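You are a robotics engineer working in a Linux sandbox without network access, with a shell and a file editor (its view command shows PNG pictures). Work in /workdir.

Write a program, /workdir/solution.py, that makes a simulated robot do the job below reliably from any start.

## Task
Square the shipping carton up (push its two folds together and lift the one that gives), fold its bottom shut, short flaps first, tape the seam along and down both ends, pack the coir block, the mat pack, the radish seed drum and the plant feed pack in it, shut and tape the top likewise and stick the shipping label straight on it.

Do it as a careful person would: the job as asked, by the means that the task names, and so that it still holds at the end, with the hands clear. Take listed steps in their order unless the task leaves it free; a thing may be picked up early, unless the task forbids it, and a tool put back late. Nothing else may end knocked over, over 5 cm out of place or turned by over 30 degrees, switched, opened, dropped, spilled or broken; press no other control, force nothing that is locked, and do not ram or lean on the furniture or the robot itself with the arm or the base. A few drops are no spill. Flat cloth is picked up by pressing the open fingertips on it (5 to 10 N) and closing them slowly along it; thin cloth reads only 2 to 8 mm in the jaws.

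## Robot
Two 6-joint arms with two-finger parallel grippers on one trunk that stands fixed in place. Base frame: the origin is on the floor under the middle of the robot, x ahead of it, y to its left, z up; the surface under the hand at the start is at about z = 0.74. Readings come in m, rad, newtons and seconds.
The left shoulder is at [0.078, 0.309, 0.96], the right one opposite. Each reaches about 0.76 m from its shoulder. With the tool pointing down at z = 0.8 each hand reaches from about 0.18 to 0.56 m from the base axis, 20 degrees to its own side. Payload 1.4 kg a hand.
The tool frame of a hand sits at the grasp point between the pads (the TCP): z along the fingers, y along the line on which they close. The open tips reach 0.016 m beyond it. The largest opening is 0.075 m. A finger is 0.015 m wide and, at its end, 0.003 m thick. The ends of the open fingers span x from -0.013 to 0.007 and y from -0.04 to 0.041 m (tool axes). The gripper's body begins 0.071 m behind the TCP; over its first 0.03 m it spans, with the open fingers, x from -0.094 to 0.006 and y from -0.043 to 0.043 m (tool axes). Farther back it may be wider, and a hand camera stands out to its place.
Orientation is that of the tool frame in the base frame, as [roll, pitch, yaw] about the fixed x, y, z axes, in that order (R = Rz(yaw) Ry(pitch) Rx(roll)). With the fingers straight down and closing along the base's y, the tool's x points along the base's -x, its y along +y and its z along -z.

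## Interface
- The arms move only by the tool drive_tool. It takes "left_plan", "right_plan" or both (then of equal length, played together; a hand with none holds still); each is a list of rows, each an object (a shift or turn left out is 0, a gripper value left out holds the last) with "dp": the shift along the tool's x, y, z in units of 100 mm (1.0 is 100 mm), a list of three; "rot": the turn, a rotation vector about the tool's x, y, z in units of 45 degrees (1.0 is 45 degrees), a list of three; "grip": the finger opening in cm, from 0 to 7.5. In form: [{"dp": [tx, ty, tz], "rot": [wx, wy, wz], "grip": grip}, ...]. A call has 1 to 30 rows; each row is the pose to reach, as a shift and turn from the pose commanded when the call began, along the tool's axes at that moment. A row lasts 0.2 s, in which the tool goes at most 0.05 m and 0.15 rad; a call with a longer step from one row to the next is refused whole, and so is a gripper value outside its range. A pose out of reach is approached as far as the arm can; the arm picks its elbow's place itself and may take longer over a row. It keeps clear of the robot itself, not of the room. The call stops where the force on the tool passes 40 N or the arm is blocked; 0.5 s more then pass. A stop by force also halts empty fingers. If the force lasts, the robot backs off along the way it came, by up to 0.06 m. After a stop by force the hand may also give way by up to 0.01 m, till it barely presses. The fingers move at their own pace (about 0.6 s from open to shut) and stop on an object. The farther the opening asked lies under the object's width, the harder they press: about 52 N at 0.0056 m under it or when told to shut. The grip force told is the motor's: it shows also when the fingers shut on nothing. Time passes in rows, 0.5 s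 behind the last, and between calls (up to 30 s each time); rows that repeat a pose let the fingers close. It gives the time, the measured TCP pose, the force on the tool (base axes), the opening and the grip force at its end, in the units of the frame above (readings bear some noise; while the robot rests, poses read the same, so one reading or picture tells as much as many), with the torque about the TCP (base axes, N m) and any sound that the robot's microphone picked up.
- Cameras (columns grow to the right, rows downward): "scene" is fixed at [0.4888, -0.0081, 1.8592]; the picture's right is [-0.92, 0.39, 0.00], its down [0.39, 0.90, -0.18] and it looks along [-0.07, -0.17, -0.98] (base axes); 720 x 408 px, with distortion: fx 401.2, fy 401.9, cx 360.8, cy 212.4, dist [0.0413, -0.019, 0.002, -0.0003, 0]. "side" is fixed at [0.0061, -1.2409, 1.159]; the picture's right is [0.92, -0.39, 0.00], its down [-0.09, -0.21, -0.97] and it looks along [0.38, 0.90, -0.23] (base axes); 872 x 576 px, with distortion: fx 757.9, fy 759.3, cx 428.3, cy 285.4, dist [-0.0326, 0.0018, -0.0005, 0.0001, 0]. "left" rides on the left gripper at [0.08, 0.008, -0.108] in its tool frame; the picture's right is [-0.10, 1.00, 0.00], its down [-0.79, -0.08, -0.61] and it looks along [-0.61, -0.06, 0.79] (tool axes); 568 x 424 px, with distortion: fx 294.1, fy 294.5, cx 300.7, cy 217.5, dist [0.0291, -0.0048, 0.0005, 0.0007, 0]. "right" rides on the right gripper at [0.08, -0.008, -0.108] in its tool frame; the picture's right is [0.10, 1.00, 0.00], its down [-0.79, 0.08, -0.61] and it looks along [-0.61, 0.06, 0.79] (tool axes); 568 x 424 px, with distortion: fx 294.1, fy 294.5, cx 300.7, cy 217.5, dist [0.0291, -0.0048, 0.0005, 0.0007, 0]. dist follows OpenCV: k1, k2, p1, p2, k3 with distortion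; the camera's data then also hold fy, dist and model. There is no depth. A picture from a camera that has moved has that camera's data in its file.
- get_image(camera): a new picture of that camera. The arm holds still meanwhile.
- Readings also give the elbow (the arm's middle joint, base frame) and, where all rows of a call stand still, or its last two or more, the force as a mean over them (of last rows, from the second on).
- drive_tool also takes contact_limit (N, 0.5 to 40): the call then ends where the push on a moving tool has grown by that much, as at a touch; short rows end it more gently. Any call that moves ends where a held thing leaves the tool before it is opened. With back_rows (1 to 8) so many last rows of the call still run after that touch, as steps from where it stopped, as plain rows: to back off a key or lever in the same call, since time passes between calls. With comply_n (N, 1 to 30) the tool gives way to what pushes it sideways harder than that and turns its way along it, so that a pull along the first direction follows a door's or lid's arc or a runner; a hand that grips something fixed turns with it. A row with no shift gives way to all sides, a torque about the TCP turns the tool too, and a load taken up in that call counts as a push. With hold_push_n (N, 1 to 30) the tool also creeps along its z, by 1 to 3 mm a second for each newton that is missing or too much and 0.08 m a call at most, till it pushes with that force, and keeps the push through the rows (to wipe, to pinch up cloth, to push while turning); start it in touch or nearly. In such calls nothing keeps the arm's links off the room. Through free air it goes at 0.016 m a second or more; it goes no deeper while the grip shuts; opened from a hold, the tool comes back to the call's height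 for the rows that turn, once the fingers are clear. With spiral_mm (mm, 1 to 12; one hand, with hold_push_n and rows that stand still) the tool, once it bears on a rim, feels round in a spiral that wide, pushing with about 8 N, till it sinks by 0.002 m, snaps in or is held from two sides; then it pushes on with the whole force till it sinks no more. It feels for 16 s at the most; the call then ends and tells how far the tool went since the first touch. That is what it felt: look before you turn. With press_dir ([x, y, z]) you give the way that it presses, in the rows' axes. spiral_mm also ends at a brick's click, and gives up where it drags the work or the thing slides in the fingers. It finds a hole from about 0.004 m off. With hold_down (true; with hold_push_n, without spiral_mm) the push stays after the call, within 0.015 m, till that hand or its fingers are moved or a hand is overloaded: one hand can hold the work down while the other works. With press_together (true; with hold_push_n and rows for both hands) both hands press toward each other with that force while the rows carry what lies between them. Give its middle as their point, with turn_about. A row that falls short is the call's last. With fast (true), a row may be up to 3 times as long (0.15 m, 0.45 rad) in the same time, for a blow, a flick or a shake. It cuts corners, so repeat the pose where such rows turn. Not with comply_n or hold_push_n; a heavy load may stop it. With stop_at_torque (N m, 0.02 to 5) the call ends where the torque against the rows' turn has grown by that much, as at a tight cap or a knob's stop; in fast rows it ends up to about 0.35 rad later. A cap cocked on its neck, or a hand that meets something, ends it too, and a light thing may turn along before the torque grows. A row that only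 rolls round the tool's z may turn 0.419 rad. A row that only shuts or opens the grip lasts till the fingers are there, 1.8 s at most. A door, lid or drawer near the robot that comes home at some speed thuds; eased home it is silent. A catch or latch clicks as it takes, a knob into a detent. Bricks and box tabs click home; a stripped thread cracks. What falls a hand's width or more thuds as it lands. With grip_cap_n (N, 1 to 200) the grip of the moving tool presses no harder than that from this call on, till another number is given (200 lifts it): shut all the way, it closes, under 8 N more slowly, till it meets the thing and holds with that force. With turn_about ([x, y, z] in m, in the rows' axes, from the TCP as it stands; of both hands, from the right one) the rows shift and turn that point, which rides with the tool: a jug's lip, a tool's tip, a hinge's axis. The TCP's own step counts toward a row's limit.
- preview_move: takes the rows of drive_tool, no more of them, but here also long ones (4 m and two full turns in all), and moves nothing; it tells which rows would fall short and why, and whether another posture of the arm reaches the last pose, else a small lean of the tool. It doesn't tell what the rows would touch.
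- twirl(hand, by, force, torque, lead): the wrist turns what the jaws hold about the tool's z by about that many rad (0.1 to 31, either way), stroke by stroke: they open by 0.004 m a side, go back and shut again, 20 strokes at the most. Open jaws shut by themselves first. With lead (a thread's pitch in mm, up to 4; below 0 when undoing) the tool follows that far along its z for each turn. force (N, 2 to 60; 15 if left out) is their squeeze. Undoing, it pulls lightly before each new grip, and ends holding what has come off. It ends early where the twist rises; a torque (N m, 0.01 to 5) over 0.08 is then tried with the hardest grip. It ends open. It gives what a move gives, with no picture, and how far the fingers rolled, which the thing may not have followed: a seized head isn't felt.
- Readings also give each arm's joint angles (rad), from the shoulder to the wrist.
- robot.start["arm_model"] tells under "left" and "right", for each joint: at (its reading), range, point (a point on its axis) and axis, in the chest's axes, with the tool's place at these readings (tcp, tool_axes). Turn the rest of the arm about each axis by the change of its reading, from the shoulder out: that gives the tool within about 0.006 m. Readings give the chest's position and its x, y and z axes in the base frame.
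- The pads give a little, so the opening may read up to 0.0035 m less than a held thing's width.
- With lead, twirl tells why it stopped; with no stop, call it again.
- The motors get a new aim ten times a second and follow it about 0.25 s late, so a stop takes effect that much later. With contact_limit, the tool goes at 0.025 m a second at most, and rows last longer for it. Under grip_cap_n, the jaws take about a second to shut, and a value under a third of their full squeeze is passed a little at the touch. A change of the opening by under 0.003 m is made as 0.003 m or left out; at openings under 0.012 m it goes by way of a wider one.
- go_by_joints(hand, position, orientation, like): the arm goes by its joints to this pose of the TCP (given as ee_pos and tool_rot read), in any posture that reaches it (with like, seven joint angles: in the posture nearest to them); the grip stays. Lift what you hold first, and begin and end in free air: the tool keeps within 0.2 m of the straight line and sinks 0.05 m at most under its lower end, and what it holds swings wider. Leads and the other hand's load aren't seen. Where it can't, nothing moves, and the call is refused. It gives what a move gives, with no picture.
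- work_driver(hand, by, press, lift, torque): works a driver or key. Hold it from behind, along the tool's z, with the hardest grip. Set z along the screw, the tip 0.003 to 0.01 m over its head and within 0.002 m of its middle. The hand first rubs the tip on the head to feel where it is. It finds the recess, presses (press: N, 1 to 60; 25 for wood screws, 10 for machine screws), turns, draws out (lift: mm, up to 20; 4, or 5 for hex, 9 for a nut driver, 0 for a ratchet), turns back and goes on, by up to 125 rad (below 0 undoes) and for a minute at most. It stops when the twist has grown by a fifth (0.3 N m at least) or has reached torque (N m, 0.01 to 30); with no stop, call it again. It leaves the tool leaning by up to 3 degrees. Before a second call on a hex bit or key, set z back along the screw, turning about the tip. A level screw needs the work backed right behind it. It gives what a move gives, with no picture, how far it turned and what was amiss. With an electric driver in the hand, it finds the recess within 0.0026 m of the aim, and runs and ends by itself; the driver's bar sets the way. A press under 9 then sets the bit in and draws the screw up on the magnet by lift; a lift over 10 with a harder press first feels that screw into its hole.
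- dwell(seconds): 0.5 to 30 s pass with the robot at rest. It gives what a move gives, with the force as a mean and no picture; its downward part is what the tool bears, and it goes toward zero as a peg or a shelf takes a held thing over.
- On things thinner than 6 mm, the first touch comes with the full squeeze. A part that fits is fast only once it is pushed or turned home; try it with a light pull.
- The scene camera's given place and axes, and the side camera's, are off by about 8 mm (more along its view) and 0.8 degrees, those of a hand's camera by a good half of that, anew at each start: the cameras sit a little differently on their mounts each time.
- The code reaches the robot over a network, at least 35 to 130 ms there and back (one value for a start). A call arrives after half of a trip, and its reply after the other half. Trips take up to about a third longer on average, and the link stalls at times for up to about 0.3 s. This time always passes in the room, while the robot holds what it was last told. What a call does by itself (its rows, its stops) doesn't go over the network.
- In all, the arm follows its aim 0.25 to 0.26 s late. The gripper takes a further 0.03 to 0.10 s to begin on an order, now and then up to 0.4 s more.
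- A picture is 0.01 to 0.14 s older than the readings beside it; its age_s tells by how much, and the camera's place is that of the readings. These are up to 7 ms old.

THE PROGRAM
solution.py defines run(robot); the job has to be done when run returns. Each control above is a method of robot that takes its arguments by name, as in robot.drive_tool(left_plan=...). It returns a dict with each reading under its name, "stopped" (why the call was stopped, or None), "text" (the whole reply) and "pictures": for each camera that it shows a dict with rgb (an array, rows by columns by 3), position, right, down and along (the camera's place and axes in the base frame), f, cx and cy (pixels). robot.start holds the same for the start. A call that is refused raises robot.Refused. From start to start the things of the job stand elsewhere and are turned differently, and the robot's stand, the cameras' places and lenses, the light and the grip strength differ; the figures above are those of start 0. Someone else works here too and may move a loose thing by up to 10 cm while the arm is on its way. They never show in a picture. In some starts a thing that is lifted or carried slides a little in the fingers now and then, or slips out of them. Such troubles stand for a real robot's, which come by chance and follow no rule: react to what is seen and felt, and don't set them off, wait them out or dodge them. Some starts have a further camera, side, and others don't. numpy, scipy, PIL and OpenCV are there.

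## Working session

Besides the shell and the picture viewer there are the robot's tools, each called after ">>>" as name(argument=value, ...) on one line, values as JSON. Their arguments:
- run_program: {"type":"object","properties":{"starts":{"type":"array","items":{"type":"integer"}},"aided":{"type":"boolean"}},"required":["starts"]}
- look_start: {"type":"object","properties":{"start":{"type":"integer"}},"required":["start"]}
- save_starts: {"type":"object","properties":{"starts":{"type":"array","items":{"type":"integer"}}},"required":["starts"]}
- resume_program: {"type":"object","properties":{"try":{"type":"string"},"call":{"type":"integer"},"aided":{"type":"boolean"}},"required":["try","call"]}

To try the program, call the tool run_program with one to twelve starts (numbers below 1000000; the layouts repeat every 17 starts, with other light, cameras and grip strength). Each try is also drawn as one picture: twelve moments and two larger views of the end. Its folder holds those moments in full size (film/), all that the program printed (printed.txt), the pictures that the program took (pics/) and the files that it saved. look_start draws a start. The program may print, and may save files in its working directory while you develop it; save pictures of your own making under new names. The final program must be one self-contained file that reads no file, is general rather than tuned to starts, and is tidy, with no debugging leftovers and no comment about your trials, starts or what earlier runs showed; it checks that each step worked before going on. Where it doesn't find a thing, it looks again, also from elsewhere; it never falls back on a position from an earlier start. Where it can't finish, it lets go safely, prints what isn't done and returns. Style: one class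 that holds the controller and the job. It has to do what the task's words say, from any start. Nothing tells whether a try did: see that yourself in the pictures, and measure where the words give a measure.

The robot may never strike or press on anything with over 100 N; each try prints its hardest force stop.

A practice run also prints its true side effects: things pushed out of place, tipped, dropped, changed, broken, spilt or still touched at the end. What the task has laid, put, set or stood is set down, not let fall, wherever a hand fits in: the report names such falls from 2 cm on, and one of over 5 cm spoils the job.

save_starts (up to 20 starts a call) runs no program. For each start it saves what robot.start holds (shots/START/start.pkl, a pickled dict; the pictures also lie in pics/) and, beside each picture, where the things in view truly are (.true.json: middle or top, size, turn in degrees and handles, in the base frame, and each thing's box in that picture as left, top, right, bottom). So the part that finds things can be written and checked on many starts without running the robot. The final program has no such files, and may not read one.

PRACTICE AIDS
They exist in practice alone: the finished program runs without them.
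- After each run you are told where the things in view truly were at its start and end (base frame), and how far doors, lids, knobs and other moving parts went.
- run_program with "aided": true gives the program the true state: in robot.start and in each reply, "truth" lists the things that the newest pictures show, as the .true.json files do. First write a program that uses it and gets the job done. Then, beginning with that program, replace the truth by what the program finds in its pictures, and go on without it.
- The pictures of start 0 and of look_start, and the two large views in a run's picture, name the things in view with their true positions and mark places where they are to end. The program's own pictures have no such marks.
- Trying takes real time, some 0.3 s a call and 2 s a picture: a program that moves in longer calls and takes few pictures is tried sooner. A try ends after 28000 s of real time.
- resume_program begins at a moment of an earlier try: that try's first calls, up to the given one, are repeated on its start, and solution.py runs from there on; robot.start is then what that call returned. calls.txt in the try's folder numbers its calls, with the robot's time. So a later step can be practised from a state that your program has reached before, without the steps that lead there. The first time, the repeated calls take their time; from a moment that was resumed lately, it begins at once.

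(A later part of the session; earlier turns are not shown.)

View /workdir/v/a.png

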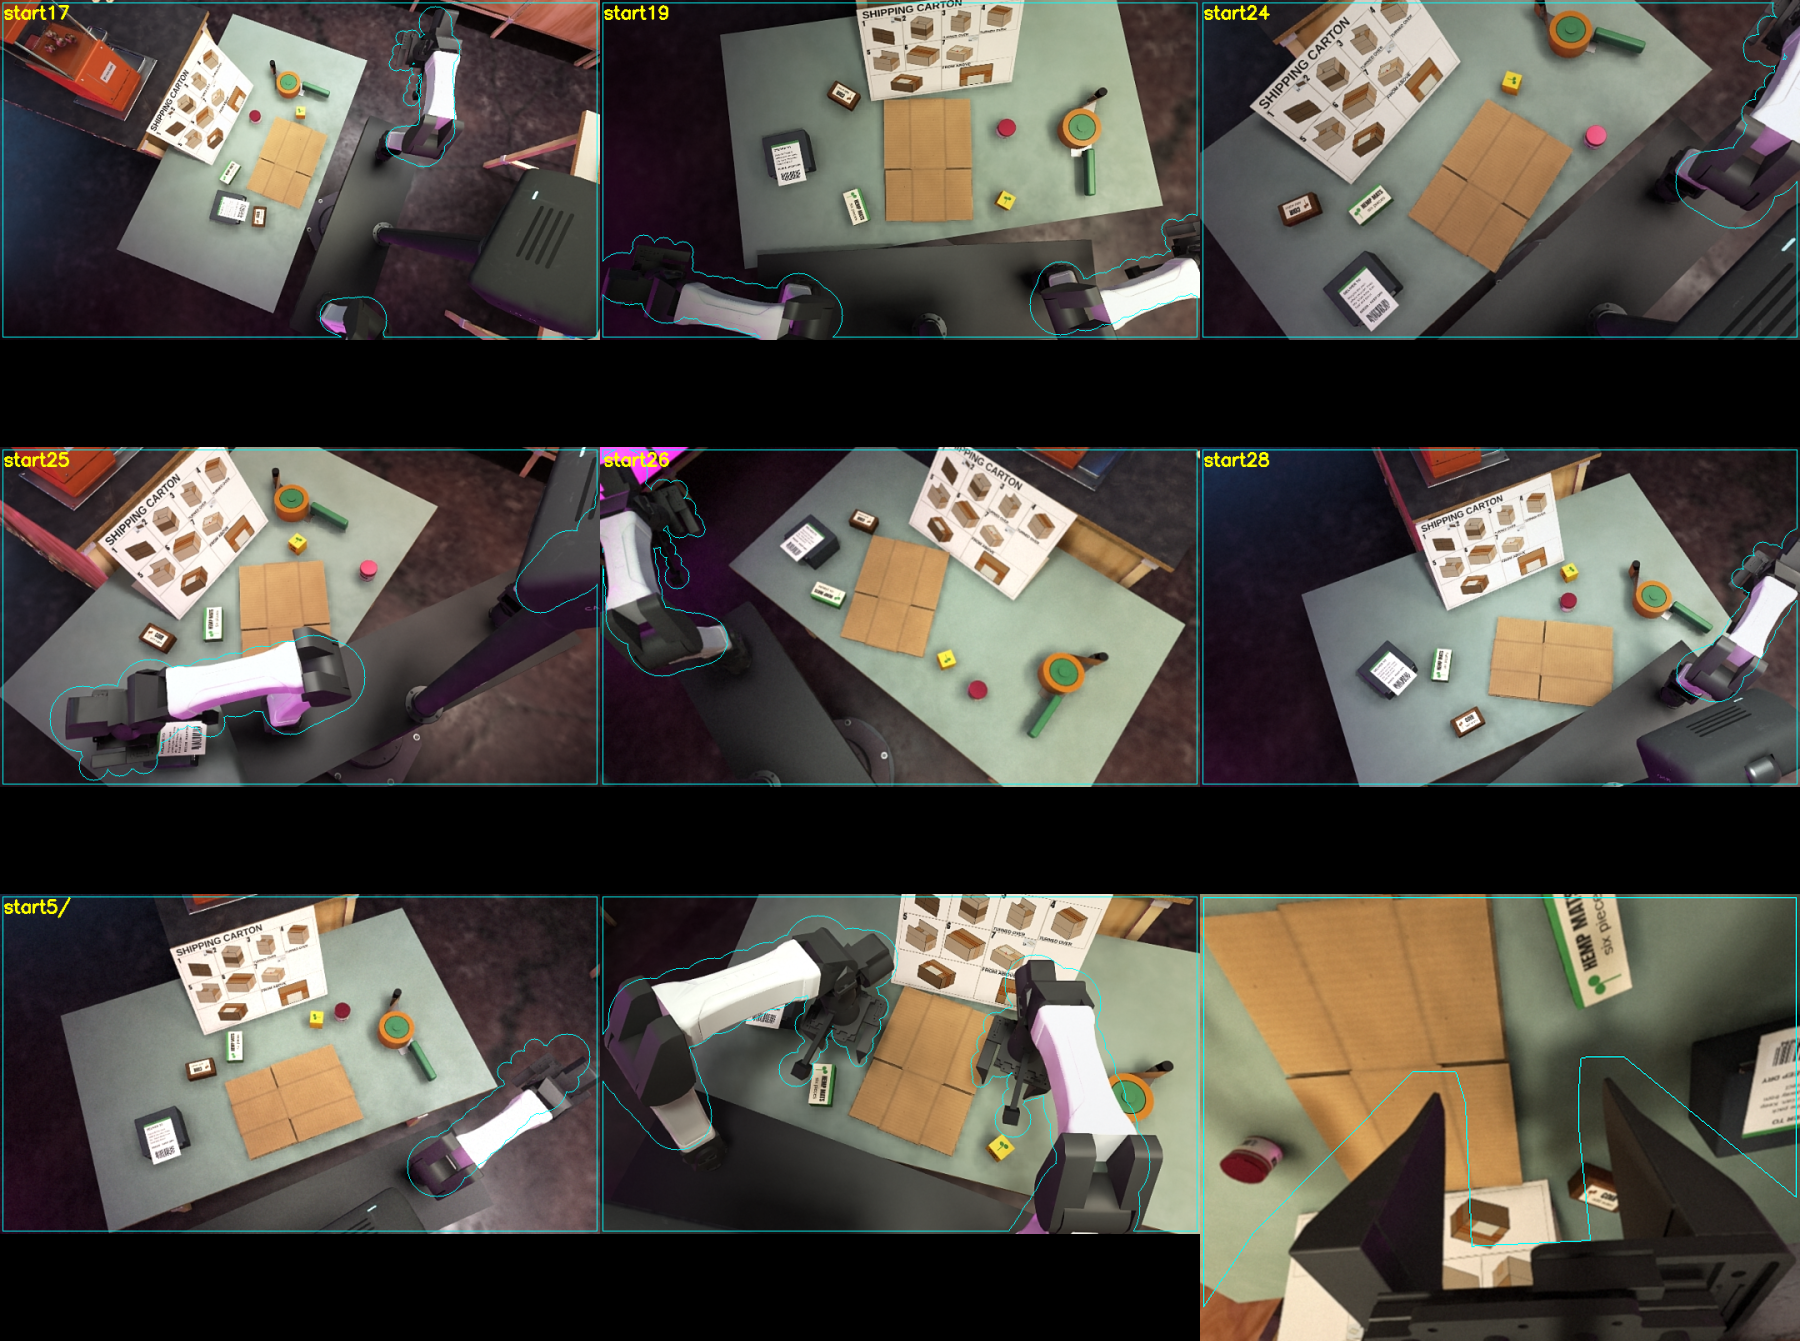

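```bash
cd /workdir && ls && wc -l src/*.py dev.py off.py
```

```text
base.py
col.py
ctl.py
dev.py
dry.py
j1.py
last
lib.py
mk
mont.py
off.py
old
pics
rs
runs
shots
solution.py
src
st.py
start0
v
viz.py
  194 src/00_geometry.py
   52 src/10_shapes.py
   42 src/20_vision.py
  265 src/30_control.py
   71 src/40_look.py
   80 dev.py
   23 off.py
  727 total
```

```bash
cd /workdir && cat src/00_geometry.py src/10_shapes.py src/20_vision.py
```

```text
"""Squares, tapes, packs and labels a shipping carton with two soft arms.

Lengths are in metres, forces in newtons, joint angles in radians and all other angles in degrees.
"""
from collections import namedtuple
from itertools import product
from types import SimpleNamespace as Record

import cv2
import numpy as np
from scipy.spatial.transform import Rotation

# ---------------------------------------------------------------- geometry

DEG = np.pi / 180
X, Y, Z = EYE = np.eye(3)
ZERO = np.zeros(3)
DOWN = np.diag([-1.0, 1.0, -1.0])
Box = namedtuple("Box", "centre half axes")
Way = namedtuple("Way", "p R grip push", defaults=(None, ZERO))


class Trouble(Exception):
    """A step cannot be done or did not work."""


def vec(*values):
    return np.array(values, float)


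def norm(v):
    return np.linalg.norm(v, axis=-1)


def unit(v):
    return np.asarray(v, float) / np.maximum(norm(v), 1e-12)[..., None]


def sin(angle):
    return np.sin(np.asarray(angle) * DEG)


def cos(angle):
    return np.cos(np.asarray(angle) * DEG)


def wrap(angle, period=360):
    return (angle + period / 2) % period - period / 2


def heading(v):
    return np.arctan2(v[..., 1], v[..., 0]) / DEG


def rot(axis, angle):
    """Rotation matrices about a unit axis, one for each angle."""
    c, s = cos(angle)[..., None, None], sin(angle)[..., None, None]
    x, y, z = axis
    return c * EYE + s * np.array([[0, -z, y], [z, 0, -x], [-y, x, 0]]) + (1 - c) * np.outer(axis, axis)


def spin(rotvec):
    return cv2.Rodrigues(np.asarray(rotvec, float))[0]


def unspin(R):
    return Rotation.from_matrix(R).as_rotvec()


def apply(R, v):
    return (R @ np.asarray(v, float)[..., None])[..., 0]


def grid(*axes):
    """All combinations of the given values, as one flat array for each axis."""
    return [a.ravel() for a in np.meshgrid(*axes, indexing="ij")]


def placed(boxes, origin, R):
    return [Box(origin + R @ b.centre, b.half, R @ b.axes) for b in boxes]


def box_distance(points, box):
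    d = np.abs((points - box.centre) @ box.axes) - box.half
    return norm(np.maximum(d, 0)) + np.minimum(d.max(-1), 0)


def ball_gap(a, b):
    """Least gap between two sets of balls, each given as rows of x, y, z, radius."""
    square = (a[..., :, None, :3] ** 2).sum(-1) + (b[..., None, :, :3] ** 2).sum(-1)
    square = square - 2 * a[..., :3] @ np.swapaxes(b[..., :3], -1, -2)
    return (np.sqrt(np.maximum(square, 0)) - a[..., :, None, 3] - b[..., None, :, 3]).min((-1, -2))


# ---------------------------------------------------------------- the arms

SIDE = {"left": 1, "right": -1}
OTHER = {"left": "right", "right": "left"}
Q_LOW = vec(-2.583, -1.535, 0.035, -1.535, 0.035, -2.059)
Q_HIGH = vec(3.019, 2.059, 3.054, 1.535, 3.106, 2.059)
STIFFNESS = vec(80, 80, 80, 10, 10, 10)
FRICTION_LAG = vec(0.48, 1.48, 1.05, 1.3, 1.0, 0.87) * DEG
UPPER_ARM, FOREARM, WRIST, HAND = 0.264, vec(-0.06, 0, 0.245), 0.074, vec(0.044, 0, 0.166)
TIP = vec(-0.002, 0, 0.016)
ROBOT_BODY = [Box(vec(0.045, 0, 0.848), vec(0.12, 0.42, 0.02), EYE),
              Box(vec(-0.02, 0, 1.1), vec(0.05, 0.05, 0.6), EYE),
              Box(vec(0.065, 0.3, 0.93), vec(0.05, 0.05, 0.065), EYE),
              Box(vec(0.065, -0.3, 0.93), vec(0.05, 0.05, 0.065), EYE)]


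def arm_foot(hand):
    return vec(0.06, 0.3 * SIDE[hand], 0.96)


def links(q, hand):
    """Origin and axes of upper arm, forearm, wrist and tool."""
    a, side = np.moveaxis(np.asarray(q), -1, 0) / DEG, SIDE[hand]
    turret = rot(Z, -side * a[0])
    upper = turret @ rot(Y, a[1])
    fore = upper @ rot(Y, a[2])
    wrist = fore @ rot(Y, a[3])
    tool = wrist @ rot(X, side * (90 - a[4])) @ rot(Z, -side * a[5])
    shoulder = arm_foot(hand) + 0.02 * turret[..., 0]
    elbow = shoulder + UPPER_ARM * upper[..., 2]
    knuckle = elbow + fore @ FOREARM
    return [(shoulder, upper), (elbow, fore), (knuckle, wrist), (knuckle + WRIST * wrist[..., 2] + tool @ HAND, tool)]


def forward(q, hand):
    return links(q, hand)[-1]


def inverse(p, R, hand):
    """Joint angles for tool poses, and the room left to the nearest limit (below 0: out of reach)."""
    side = SIDE[hand]
    w = p - R @ HAND - arm_foot(hand)
    azimuth = np.arctan2(w[..., 1], w[..., 0])
    local = rot(Z, -azimuth / DEG) @ R
    sway = np.arcsin(np.clip(-local[..., 1, 2], -1, 1))
    pitch = (np.arctan2(local[..., 0, 2], local[..., 2, 2]) + 0.5) % (2 * np.pi) - 0.5
    rest = rot(X, -sway / DEG) @ rot(Y, -pitch / DEG) @ local
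    out = np.hypot(w[..., 0], w[..., 1]) - 0.02 - WRIST * np.sin(pitch)
    up = w[..., 2] - WRIST * np.cos(pitch)
    span, fore = np.hypot(out, up), norm(FOREARM)
    bend = np.arccos(np.clip((span ** 2 - UPPER_ARM ** 2 - fore ** 2) / (2 * UPPER_ARM * fore), -1, 1))
    shoulder = np.arctan2(out, up) - np.arctan2(fore * np.sin(bend), UPPER_ARM + fore * np.cos(bend))
    elbow = bend + np.arctan2(-FOREARM[0], FOREARM[2])
    q = np.stack([-side * azimuth, shoulder, elbow, pitch - shoulder - elbow, np.pi / 2 - side * sway,
                  -side * np.arctan2(rest[..., 1, 0], rest[..., 0, 0])], -1)
    return q, np.minimum(np.minimum(q - Q_LOW, Q_HIGH - q).min(-1), 10 * (UPPER_ARM + fore - span))


def joint_torques(q, hand, point, force):
    """What the joints must give for a force at a point that is given in the tool's axes."""
    (shoulder, upper), (elbow, _), (knuckle, wrist), (p, tool) = links(q, hand)
    side, across, hub = SIDE[hand], upper[:, 1], knuckle + WRIST * wrist[:, 2]
    axes = np.array([-side * Z, across, across, across, -side * wrist[:, 0], -side * tool[:, 2]])
    pivots = np.array([arm_foot(hand), shoulder, elbow, knuckle, hub, hub])
    return np.cross(axes, p + tool @ point - pivots) @ force


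def true_forward(q, hand, error):
    """Tool pose of an arm whose joint zeros (6), foot place (3) and foot turn (3) are off by error."""
    p, R = forward(q + error[:6], hand)
    tilt, foot = spin(error[9:12]), arm_foot(hand)
    return foot + error[6:9] + (p - foot) @ tilt.T, tilt @ R


def true_inverse(p, R, hand, error):
    tilt, foot = spin(error[9:12]), arm_foot(hand)
    q, room = inverse(foot + (p - foot - error[6:9]) @ tilt, tilt.T @ R, hand)
    q = q - error[:6]
    return q, np.minimum(room, np.minimum(q - Q_LOW, Q_HIGH - q).min(-1))


def link_balls(hand, grip):
    """Balls that fill the four links, each in its own axes; the fingers come last."""
    line, gap = np.linspace, grip / 2
    tool = [line((-0.044, 0, -0.172, 0.032), (-0.044, 0, -0.112, 0.032), 3),
            line((0.01, 0, -0.128, 0.007), (0.06, 0, -0.128, 0.007), 3), [(0.09, 0.008 * SIDE[hand], -0.124, 0.016)]]
    tool += [line((-0.08, y, -0.085, 0.016), (-0.008, y, -0.085, 0.016), 4) for y in (-0.028, 0.028)]
    for s in (-1, 1):
        tool += [line((-0.005, s * (gap + 0.011), -0.06, 0.013), (-0.08, s * (gap + 0.011), -0.06, 0.013), 3),
                 line((-0.002, s * (gap + 0.007), -0.035, 0.009), (-0.04, s * (gap + 0.007), -0.037, 0.009), 2)]
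    for s in (-1, 1):
        tool += [[(0.001, s * (gap + 0.004), -0.012, 0.006), (-0.02, s * (gap + 0.004), -0.012, 0.006),
                  (-0.002, s * (gap + 0.002), 0.011, 0.005)]]
    return [line((0, 0, 0.09, 0.042), (0, 0, 0.264, 0.046), 5),
            line((-0.06, 0, 0.02, 0.036), (-0.06, 0, 0.2, 0.032), 6),
            vec((0, -0.012, 0, 0.036), (0, 0.012, 0, 0.036), (-0.045, 0, 0.035, 0.026), (-0.068, 0, WRIST, 0.036)),
            np.vstack(tool)]


FINGER_BALLS = 6


# ---------------------------------------------------------------- the things

LENGTH, WIDTH, HEIGHT, CARD, FLAP = 0.21, 0.15, 0.101, 0.0035, 0.0765
WALLS = ("front", "right", "back", "left")
GOODS = {"coir block": vec(0.085, 0.052, 0.032), "mat pack": vec(0.095, 0.05, 0.028),
         "radish seed drum": vec(0.05, 0.05, 0.044), "plant feed pack": vec(0.04, 0.04, 0.042)}
ROLL, ROLLER, ROLLER_RADIUS = vec(0.125, 0.026, 0), vec(0.234, -0.034, 0), 0.012


def carton_plates(carton):
    """Walls and flaps in the carton's axes: x along the seam, y from bottom to top, z from front to back.

    Each plate has its x along the crease, its y toward the top and its z outward.
    """
    lean = WIDTH * vec(cos(carton.angle), 0, sin(carton.angle))
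    corners = np.array([ZERO, LENGTH * X, LENGTH * X + lean, lean]) - (LENGTH * X + lean) / 2
    plates = {}
    for k, wall in enumerate(WALLS):
        a, b = corners[k], corners[(k + 1) % 4]
        axes = np.column_stack([unit(a - b), Y, np.cross(unit(a - b), Y)])
        middle, half = (a + b) / 2 + CARD / 2 * axes[:, 2], vec(norm(a - b) / 2, HEIGHT / 2 - 0.004 * (k % 2), CARD / 2)
        plates[wall] = Box(middle, half, axes)
        for end in (-1, 1):
            folded = axes @ rot(X, -end * carton.flaps.get((wall, end), 0))
            plates[wall, end] = Box(middle + end * (half[1] * Y + FLAP / 2 * folded[:, 1]),
                                    vec(half[0] - 0.005 * (k % 2), FLAP / 2, CARD / 2), folded)
    return plates


def solid(thing):
    """Boxes that fill a thing. A carton has its origin in its middle, the gun in its handle, the rest on the table."""
    if thing.kind == "carton":
        boxes = carton_plates(thing).values()
        if thing.angle < 5:
            boxes = [Box(ZERO, vec((LENGTH + WIDTH) / 2, HEIGHT / 2 + FLAP, 0.006), EYE)]
    elif thing.kind == "gun":
        boxes = [Box(ZERO, vec(0.061, 0.011, 0.017), EYE), Box(ROLL, vec(0.05, 0.05, 0.029), EYE),
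                 Box(vec(0.2, -0.02, 0), vec(0.048, 0.018, 0.029), rot(Z, -25))]
    elif thing.kind == "leaflet":
        boxes = [Box(vec(0.095, 0, 0.132), vec(0.163, 0.21, 0.004), rot(Y, -55)),
                 Box(vec(0.12, 0, 0.04), vec(0.075, 0.21, 0.04), EYE)]
    elif thing.kind == "feeder":
        boxes = [Box(0.0375 * Z, vec(0.06, 0.06, 0.0375), EYE), Box(vec(-0.07, 0, 0.075), vec(0.014, 0.038, 0.001), EYE)]
    else:
        boxes = [Box(GOODS[thing.kind][2] / 2 * Z, GOODS[thing.kind] / 2, EYE)]
    return placed(boxes, thing.p, thing.R)


def changed(thing, **changes):
    return Record(**{**vars(thing), **changes})


# ---------------------------------------------------------------- pictures

def project(view, points):
    """Pixels of points; those behind the camera or far outside its field land outside the picture."""
    local = (points - view.p) @ view.R
    x, y = np.moveaxis(np.clip(local[..., :2] / np.maximum(local[..., 2:], 1e-3), -1.6, 1.6), -1, 0)
    (k1, k2, p1, p2, k3), r2 = view.dist, x * x + y * y
    near = np.minimum(r2, 2.0)
    gain = 1 + near * (k1 + near * (k2 + near * k3))
    bent = np.stack([x * gain + 2 * p1 * x * y + p2 * (r2 + 2 * x * x),
                     y * gain + 2 * p2 * x * y + p1 * (r2 + 2 * y * y)], -1)
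    return bent * np.diag(view.K)[:2] + view.K[:2, 2]


def rays(view, pixels):
    flat = cv2.undistortPoints(np.asarray(pixels, float).reshape(-1, 1, 2), view.K, view.dist).reshape(-1, 2)
    return np.c_[flat, np.ones(len(flat))] @ view.R.T


def on_level(view, pixels, z):
    along = rays(view, pixels)
    return view.p + along * ((z - view.p[2]) / np.minimum(along[:, 2:], -0.02))


def sample(image, pixels):
    """Values of an image at any array of pixels; zero outside it."""
    flat = np.asarray(pixels, np.float32).reshape(-1, 2)
    rows = np.pad(flat, ((0, 256 - len(flat) % 256), (0, 0))).reshape(-1, 256, 2)
    values = cv2.remap(image, rows, None, cv2.INTER_LINEAR).reshape((-1,) + image.shape[2:])
    return values[:len(flat)].reshape(np.shape(pixels)[:-1] + image.shape[2:])


def gripper_outline(grip):
    """Corners of the convex parts of a gripper that its own camera sees, in the tool's axes."""
    parts = [vec(*product((0.008, -0.06), (-0.05, 0.05), (-0.069, -0.125)))]
    for s in (-1, 1):
        a, b, c = s * grip / 2, s * (grip / 2 + 0.003), s * (grip / 2 + 0.027)
        parts.append(vec((0.006, a, 0.017), (0.006, b, 0.017), (-0.012, a, 0.017),
                         *product((0.008, -0.094), (a, c), (-0.062, -0.072))))
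    return parts
```

```bash
cd /workdir && cat src/30_control.py src/40_look.py
```

```text
# ---------------------------------------------------------------- the robot and its job

class Packer:
    """The controller of both arms, and the job."""

    def __init__(self, robot):
        self.robot = robot
        self.reading = robot.start
        self.arms = {}
        for hand in SIDE:
            self.arms[hand] = Record(
                q=self.joints(hand), command=self.read_pose(hand), in_step=True, lag=FRICTION_LAG.copy(),
                slack=np.zeros(6), bias=np.zeros(6), error=np.zeros(12), grip=robot.start[hand + "_finger_gap"],
                push=ZERO, contact=TIP, weight=0.0, weight_at=ZERO, held=np.zeros((0, 4)))
        self.table_z = 0.74
        self.things = {}
        self.mounts = {camera: np.zeros(6) for camera in ("left", "right", "scene")}
        self.lenses = {}
        self.first_views = [self.view(camera, robot.start["pictures"][camera]) for camera in self.mounts]

    # ------------------------------------------------------------ readings

    def read_pose(self, hand):
        R = Rotation.from_euler("xyz", self.reading[hand + "_tool_rot"]).as_matrix()
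        return np.array(self.reading[hand + "_ee_pos"], float), R

    def joints(self, hand):
        return inverse(*self.read_pose(hand), hand)[0]

    def pose(self, hand):
        """Where the tool is."""
        return Way(*true_forward(self.joints(hand), hand, self.arms[hand].error))

    def aim(self, hand):
        """Where the tool was last told to be."""
        arm = self.arms[hand]
        return Way(*true_forward(arm.q, hand, arm.error), arm.grip, arm.push)

    def gap(self, hand):
        return self.reading[hand + "_finger_gap"]

    # ------------------------------------------------------------ motion

    def spring_offset(self, hand, q, push):
        """How far the soft joints must be driven past q to bear the load and give the push."""
        arm = self.arms[hand]
        torque = joint_torques(q, hand, arm.weight_at, arm.weight * Z) if arm.weight else 0
        return (torque + (joint_torques(q, hand, arm.contact, push) if np.any(push) else 0)) / STIFFNESS

    def move(self, speed=0.12, joints=False, hold=0, **ways):
        """Moves one or both hands through their ways, in straight lines or by the joints."""
        ways = {hand: way if isinstance(way, list) else [way] for hand, way in ways.items()}
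        legs = max(map(len, ways.values()))
        for hand, given in ways.items():
            ways[hand] = [self.aim(hand)]
            for way in given + given[-1:] * (legs - len(given)):
                ways[hand].append(way if way.grip is not None else way._replace(grip=ways[hand][-1].grip))

        def state(hand, at):
            leg, error = min(int(at), legs - 1), self.arms[hand].error
            (a, b), part = ways[hand][leg:leg + 2], at - leg
            if joints:
                q, room = true_inverse(b.p, b.R, hand, error)
                first = true_inverse(a.p, a.R, hand, error)[0] if leg else self.arms[hand].q
                q = first + part * (q - first)
            else:
                q, room = true_inverse(a.p + part * (b.p - a.p), a.R @ spin(part * unspin(a.R.T @ b.R)), hand, error)
            if room < -0.03:
                raise Trouble(f"the {hand} hand cannot reach that far")
            return q, a.grip + part * (b.grip - a.grip), a.push + part * (b.push - a.push)

        marks, spans = np.linspace(0, legs, 4 * legs + 1), 0.01
        for hand in ways:
            q = np.array([q + self.spring_offset(hand, q, push) / 2 for q, _, push in (state(hand, m) for m in marks)])
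            p, R = forward(q, hand)
            turns = np.maximum(norm(unspin(np.swapaxes(R[:-1], 1, 2) @ R[1:])), np.abs(np.diff(q, axis=0)).max(1) / 1.5)
            spans = np.maximum(spans, np.maximum(norm(np.diff(p, axis=0)) / speed, turns / min(0.62, 0.2 + 3 * speed)))
        times = np.r_[0, np.cumsum(spans)]
        pace = np.r_[0.6, np.ones(max(0, int(np.ceil(times[-1] / 0.2 - 1.6)))), 0.7, 0.3, np.zeros(hold)]
        steps = np.interp(np.cumsum(pace) / pace.sum() * times[-1], times, marks)
        self.play({hand: [state(hand, at) for at in steps] for hand in ways})

    def play(self, states, **options):
        """Drives through rows of (joint angles, grip, push), leading each joint by its friction."""
        paths = {hand: [] for hand in states}
        for row in zip(*states.values()):
            ends, cuts = {}, 1
            for hand, (q, grip, push) in zip(states, row):
                arm = self.arms[hand]
                arm.slack = np.clip(arm.slack + np.clip((q - arm.q) / (0.15 * DEG), -1.2, 1.2), -1, 1)
                arm.bias = arm.bias * np.exp(-np.abs(q - arm.q).max() / 0.3)
                lead = q + arm.slack * arm.lag + arm.bias + self.spring_offset(hand, q, push)
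                p, R = forward(np.clip(lead, Q_LOW + vec(0, 0, 0.3, 0, 0, 0) + 0.01, Q_HIGH - 0.01), hand)
                p0, R0 = (paths[hand] or [arm.command])[-1][:2]
                turn = unspin(R0.T @ R)
                ends[hand] = p0, R0, p - p0, turn, None if grip == arm.grip and not options else grip
                cuts = max(cuts, int(max(norm(p - p0) / 0.049, norm(turn) / 0.146)) + 1)
                arm.q, arm.grip, arm.push = q, grip, push
            for hand, (p, R, shift, turn, grip) in ends.items():
                paths[hand] += [(p + shift * k / cuts, R @ spin(turn * k / cuts), grip) for k in range(1, cuts + 1)]
        count = max(map(len, paths.values()))
        for chunk in np.array_split(np.arange(count), -(-count // 30)):
            self.send({hand: [path[k] for k in chunk] for hand, path in paths.items()}, options)

    def send(self, paths, options):
        plans = {}
        for hand, path in paths.items():
            p0, R0 = self.arms[hand].command
            plans[hand + "_plan"] = [
                {"dp": (R0.T @ (p - p0) * 10).tolist(), "rot": (unspin(R0.T @ R) / (45 * DEG)).tolist(),
                 **({} if grip is None else {"grip": float(np.clip(100 * grip, 0, 7.5))})} for p, R, grip in path]
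        self.reading = self.robot.drive_tool(**plans, **options)
        fault = self.reading["stopped"] or next((key for key in self.reading if "out of reach" in key), None)
        for hand, path in paths.items():
            arm = self.arms[hand]
            arm.command = path[-1][:2]
            if fault:
                arm.command, arm.q, arm.in_step = self.read_pose(hand), self.joints(hand), False
                arm.slack, arm.bias, arm.push = np.zeros(6), np.zeros(6), ZERO
        if fault:
            raise Trouble(f"a move was cut short: {fault}")

    def resync(self, hand):
        """After a stop, makes the robot's commanded pose a known one again. Needs free air."""
        arm = self.arms[hand]
        p, R = forward(arm.q, hand)
        try:
            self.reading = self.robot.go_by_joints(hand=hand, position=p.tolist(), like=np.insert(arm.q, 2, 0).tolist(),
                                                   orientation=Rotation.from_matrix(R).as_euler("xyz").tolist())
        except self.robot.Refused:
            return
        arm.command, arm.in_step = (p, R), not self.reading["stopped"]

    def settle(self, *hands):
        """Takes out what the joints of free hands still lag behind."""
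        for hand in hands:
            arm = self.arms[hand]
            miss = arm.q - self.joints(hand)
            way = np.sign(miss) * (np.abs(miss) > 0.12 * DEG)
            arm.bias = arm.bias + miss * (way * arm.slack > 0.9)
            arm.slack = np.where(way != 0, way, arm.slack)
        self.play({hand: [(self.arms[hand].q, self.arms[hand].grip, self.arms[hand].push)] * 2 for hand in hands})

    def shift(self, hand, by, speed=0.12, push=ZERO, grip=None):
        aim = self.aim(hand)
        self.move(speed, **{hand: Way(aim.p + by, aim.R, grip, push)})

    def set_grip(self, hand, opening, force=200):
        arm = self.arms[hand]
        self.play({hand: [(arm.q, opening, arm.push)]}, grip_cap_n=force)

    # ------------------------------------------------------------ planning

    def balls(self, hand, q=None, grip=None):
        """Balls that fill an arm and what it holds; those of the fingers and of the held thing come last."""
        arm = self.arms[hand]
        local = link_balls(hand, arm.grip if grip is None else grip)
        local[-1] = np.vstack([local[-1], arm.held])
        parts = []
        for (origin, R), part in zip(links((arm.q if q is None else q) + arm.error[:6], hand), local):
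            centres = origin[..., None, :] + part[:, :3] @ np.swapaxes(R, -1, -2)
            centres = arm_foot(hand) + arm.error[6:9] + (centres - arm_foot(hand)) @ spin(arm.error[9:12]).T
            parts.append(np.concatenate([centres, np.broadcast_to(part[:, 3:], centres[..., :1].shape)], -1))
        return np.concatenate(parts, -2)

    def clearance(self, hand, balls, touch=(), ignore=(), extra=()):
        """Gap to the surroundings. The fingers and what they hold may meet the things named in touch."""
        centres, radii = balls[..., :3], balls[..., 3]
        blunt = balls.shape[-2] - FINGER_BALLS - len(self.arms[hand].held)
        gaps = [(centres[..., 2] - radii - self.table_z)[..., :blunt if "table" in touch else None].min(-1) + 0.005]
        gaps += [(box_distance(centres[..., 5:, :], box) - radii[..., 5:]).min(-1) - 0.005 for box in ROBOT_BODY]
        solids = [(box, name in touch) for name, thing in self.things.items() if name not in ignore
                  for box in solid(thing)] + [(box, True) for box in extra]
        for box, touched in solids:
            some = slice(5, blunt if touched else None)
            gaps.append((box_distance(centres[..., some, :], box) - radii[..., some]).min(-1))
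        if "arm" not in ignore:
            gaps.append(ball_gap(balls, self.balls(OTHER[hand])) - 0.01)
        return np.min(gaps, 0)

    def rate(self, hand, p, R, grip=0.0, cost=0.0, touch=(), ignore=(), extra=None, ample=0.03):
        """Costs of candidate runs of tool poses (candidates by steps); extra holds further boxes for each step."""
        p, R = np.broadcast_to(p, R.shape[:-1]), R
        q, room = true_inverse(p, R, hand, self.arms[hand].error)
        room = room.min(1) - (np.abs(np.diff(q, axis=1)).max((1, 2), initial=0) > 1.5)
        cost = cost + 4 * np.maximum(1 - room / 0.3, 0) ** 2
        keep = np.flatnonzero(room > 0.03)
        if not len(keep):
            raise Trouble(f"no pose of the {hand} hand reaches there")
        keep = keep[np.argsort(cost[keep])[:600]]
        balls = self.balls(hand, q[keep], grip)
        if extra is None:
            gap = self.clearance(hand, balls, touch, ignore).min(1)
        else:
            gap = np.min([self.clearance(hand, balls[:, k], touch, ignore, more) for k, more in enumerate(extra)], 0)
        cost = cost[keep] + 6 * np.maximum(1 - gap / ample, 0) ** 2
        return [Record(index=keep[k], cost=cost[k], gap=gap[k], room=room[keep[k]], balls=balls[k],
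                       ways=[Way(*pose) for pose in zip(p[keep[k]], R[keep[k]])]) for k in np.argsort(cost)[:60]]

    @staticmethod
    def pair(left, right):
        """The best two of the rated runs for both hands at once."""
        best = (np.inf,)
        for a, b in sorted(product(left, right), key=lambda two: two[0].cost + two[1].cost):
            if a.cost + b.cost >= best[0]:
                break
            gap = ball_gap(a.balls[:, 5:], b.balls[:, 5:]).min()
            best = min(best, (a.cost + b.cost + 8 * max(1 - gap / 0.05, 0) ** 2, gap, a, b), key=lambda x: x[0])
        return Record(cost=best[0], gap=best[1], left=best[2], right=best[3])

    def route(self, hand, goal, grip):
        """Joint angles on a clear way to the goal."""
        start = self.arms[hand].q
        ends = self.clearance(hand, self.balls(hand, np.array([start, goal]), grip))

        def clear(a, b, want):
            q = np.linspace(a, b, 3 + int(np.abs(b - a).max(initial=0) / 0.1), axis=-2)
            need = np.minimum(*(gap - 0.004 + 0.04 * norm(q - end) for gap, end in zip(ends, (start, goal))))
            return (self.clearance(hand, self.balls(hand, q, grip)) > np.minimum(need, want)).all(-1)

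        def length(a, b):
            return norm((a - b) * vec(1, 1, 1, 0.7, 0.7, 0.7))

        random = np.random.default_rng(0)
        for want, spread in ((0.03, 0.3), (0.025, 0.6), (0.01, 0.5)):
            if clear(start, goal, want):
                return [goal]
            vias = start + random.uniform(-0.2, 1.2, (400, 1)).clip(0, 1) * (goal - start)
            vias = np.clip(vias + spread * random.normal(vec(0, -0.7, 0, 0, 0, 0), 0.8, (400, 6)), Q_LOW + 0.1, Q_HIGH - 0.1)
            p = forward(vias, hand)[0]
            vias = vias[(vias[:, 2] > 0.6) & (p[:, 0] > 0.05) & (p[:, 0] < 0.7) & (np.abs(p[:, 1]) < 0.68) & (p[:, 2] < 1.35)
                        & (norm(inverse(*forward(vias, hand), hand)[0] - vias) < 0.01)]
            vias = vias[self.clearance(hand, self.balls(hand, vias, grip)) > want]
            vias = vias[np.argsort(length(start, vias) + length(vias, goal))][:100]
            outs, ins = [], []
            for some in np.array_split(vias, 10) if len(vias) >= 10 else []:
                out, back = clear(start, some, want), clear(some, goal, want)
                if (out & back).any():
                    return [some[out & back][0], goal]
                outs, ins = outs + list(some[out]), ins + list(some[back])
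            for a, b in sorted(product(outs, ins), key=lambda v: length(start, v[0]) + length(*v) + length(v[1], goal))[:80]:
                if clear(a, b, want):
                    return [a, b, goal]
        raise Trouble(f"no clear way for the {hand} hand")

    def travel(self, **goals):
        """Brings one hand, or one after the other, through free air to a pose."""
        for hand, goal in goals.items():
            arm = self.arms[hand]
            q, room = true_inverse(goal.p, goal.R, hand, arm.error)
            if room < 0:
                raise Trouble(f"the {hand} hand cannot reach that far")
            if not arm.in_step:
                self.resync(hand)
            route = self.route(hand, q, max(self.gap(hand), goal.grip or 0))
            ways = [Way(*true_forward(via, hand, arm.error)) for via in route[:-1]] + [goal]
            self.move(0.21, joints=True, **{hand: ways})

    def stow(self, *hands, outward=75):
        """Folds arms away to their sides."""
        for hand in hands:
            q = vec(-outward * DEG, -0.35, 2.0, 0.9, np.pi / 2, 0)
            self.travel(**{hand: Way(*true_forward(q, hand, self.arms[hand].error))})

    # ------------------------------------------------------------ looking

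    def look(self, camera):
        return self.view(camera, self.robot.get_image(camera=camera)["pictures"][camera])

    def view(self, camera, picture):
        """A picture with its camera's data and a mask of the pixels that the robot does not hide."""
        view = Record(camera=camera, rgb=np.ascontiguousarray(picture["rgb"], np.uint8),
                      K=vec((picture["f"], 0, picture["cx"]), (0, picture.get("fy", picture["f"]), picture["cy"]), Z),
                      dist=np.array(picture.get("dist", np.zeros(5)), float), p=np.array(picture["position"], float),
                      R=spin(unspin(np.column_stack([picture["right"], picture["down"], picture["along"]]))))
        view.given = view.p, view.R
        if camera in SIDE:
            if camera not in self.lenses:
                p, R = self.read_pose(camera)
                self.lenses[camera] = changed(view, rgb=view.rgb[..., 0] * 0, p=R.T @ (view.p - p), R=R.T @ view.R)
            R = view.R @ self.lenses[camera].R.T
            view.q = inverse(view.p - R @ self.lenses[camera].p, R, camera)[0]
        self.locate(view)
        hidden = np.zeros(view.rgb.shape[:2], np.uint8)
        if camera in SIDE:
            p, R = true_forward(view.q, camera, self.arms[camera].error)
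            for part in gripper_outline(self.gap(camera)):
                cv2.fillConvexPoly(hidden, cv2.convexHull(project(view, p + part @ R.T).astype(np.int32)), 1)
            hidden = cv2.dilate(hidden, np.ones((15, 15) if self.mounts[camera].any() else (35, 35), np.uint8))
        for hand in set(SIDE) - {camera}:
            balls = self.balls(hand, self.joints(hand), self.gap(hand))
            for pixel, depth, radius in zip(project(view, balls[:, :3]), (balls[:, :3] - view.p) @ view.R[:, 2], balls[:, 3]):
                if depth > 0.06:
                    cv2.circle(hidden, pixel.astype(int).tolist(), int(view.K[0, 0] * (radius + 0.01) / depth), 1, -1)
        view.open = np.pad(1 - hidden[3:-3, 3:-3], 3)
        return view

    def locate(self, view, error=None, mount=None):
        """Sets a view's camera where the calibration says that it is."""
        mount = self.mounts[view.camera] if mount is None else mount
        p, R = view.given
        if view.camera in SIDE:
            lens = self.lenses[view.camera]
            p, R = true_forward(view.q, view.camera, self.arms[view.camera].error if error is None else error)
            p, R = p + R @ lens.p, R @ lens.R
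        view.p, view.R = p + R @ mount[:3], R @ spin(mount[3:])
        return view

    def survey_poses(self, hand, count):
        """Varied postures from which a hand's camera sees the flat carton; the first shows the most of it."""
        carton, lens, random = self.things["carton"], self.lenses[hand], np.random.default_rng(1)
        yaw, tilt, roll, distance, along, across = random.uniform((-180, 0, -180, 0.17, -0.1, -0.06),
                                                                  (180, 50, 180, 0.42, 0.1, 0.06), (6000, 6)).T
        sight = rot(Z, yaw) @ rot(Y, -tilt) @ DOWN @ rot(Z, roll)
        R = sight @ rot(Y, 22)
        p = carton.p + np.c_[along, across] @ carton.R.T[:2] - distance[:, None] * sight[..., 2] - R @ lens.p
        q, room = true_inverse(p, R, hand, self.arms[hand].error)
        rim = vec(*[(a, b, 0) for a in (-0.18, 0.18) for b in (-0.1, 0, 0.1)],
                  *[(a, b, 0) for b in (-0.125, 0.125) for a in (-0.14, 0, 0.14)]) @ carton.R.T + carton.p
        column, row = np.moveaxis(project(lens, (rim - p[:, None]) @ R) - lens.K[:2, 2], -1, 0)
        seen = (np.abs(column + 15) < 250) & (row > -190) & (row < np.minimum(np.abs(column + 15) * 1.5 - 80, 90))
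        keep = np.flatnonzero((room > 0.15) & (seen.reshape(-1, 4, 3).any(2).sum(1) >= 3))[:700]
        keep = keep[self.clearance(hand, self.balls(hand, q[keep], 0)) > 0.055]
        if len(keep) < count:
            raise Trouble("the carton cannot be looked at")
        chosen = [keep[np.argmax(seen[keep].sum(1) - tilt[keep] / 30 - np.abs(q[keep, 5]))]]
        apart = norm((q[:, None][keep] - q[keep]) * vec(2, 2, 2, 1.2, 1.2, 0.8))
        while len(chosen) < count:
            chosen.append(keep[apart[np.searchsorted(keep, chosen)].min(0).argmax()])
        tour = [chosen.pop(0)]
        while chosen:
            chosen.sort(key=lambda k: np.abs(q[k] - q[tour[-1]]).max())
            tour.append(chosen.pop(0))
        return [Way(p[k], R[k], 0.0) for k in tour]
```

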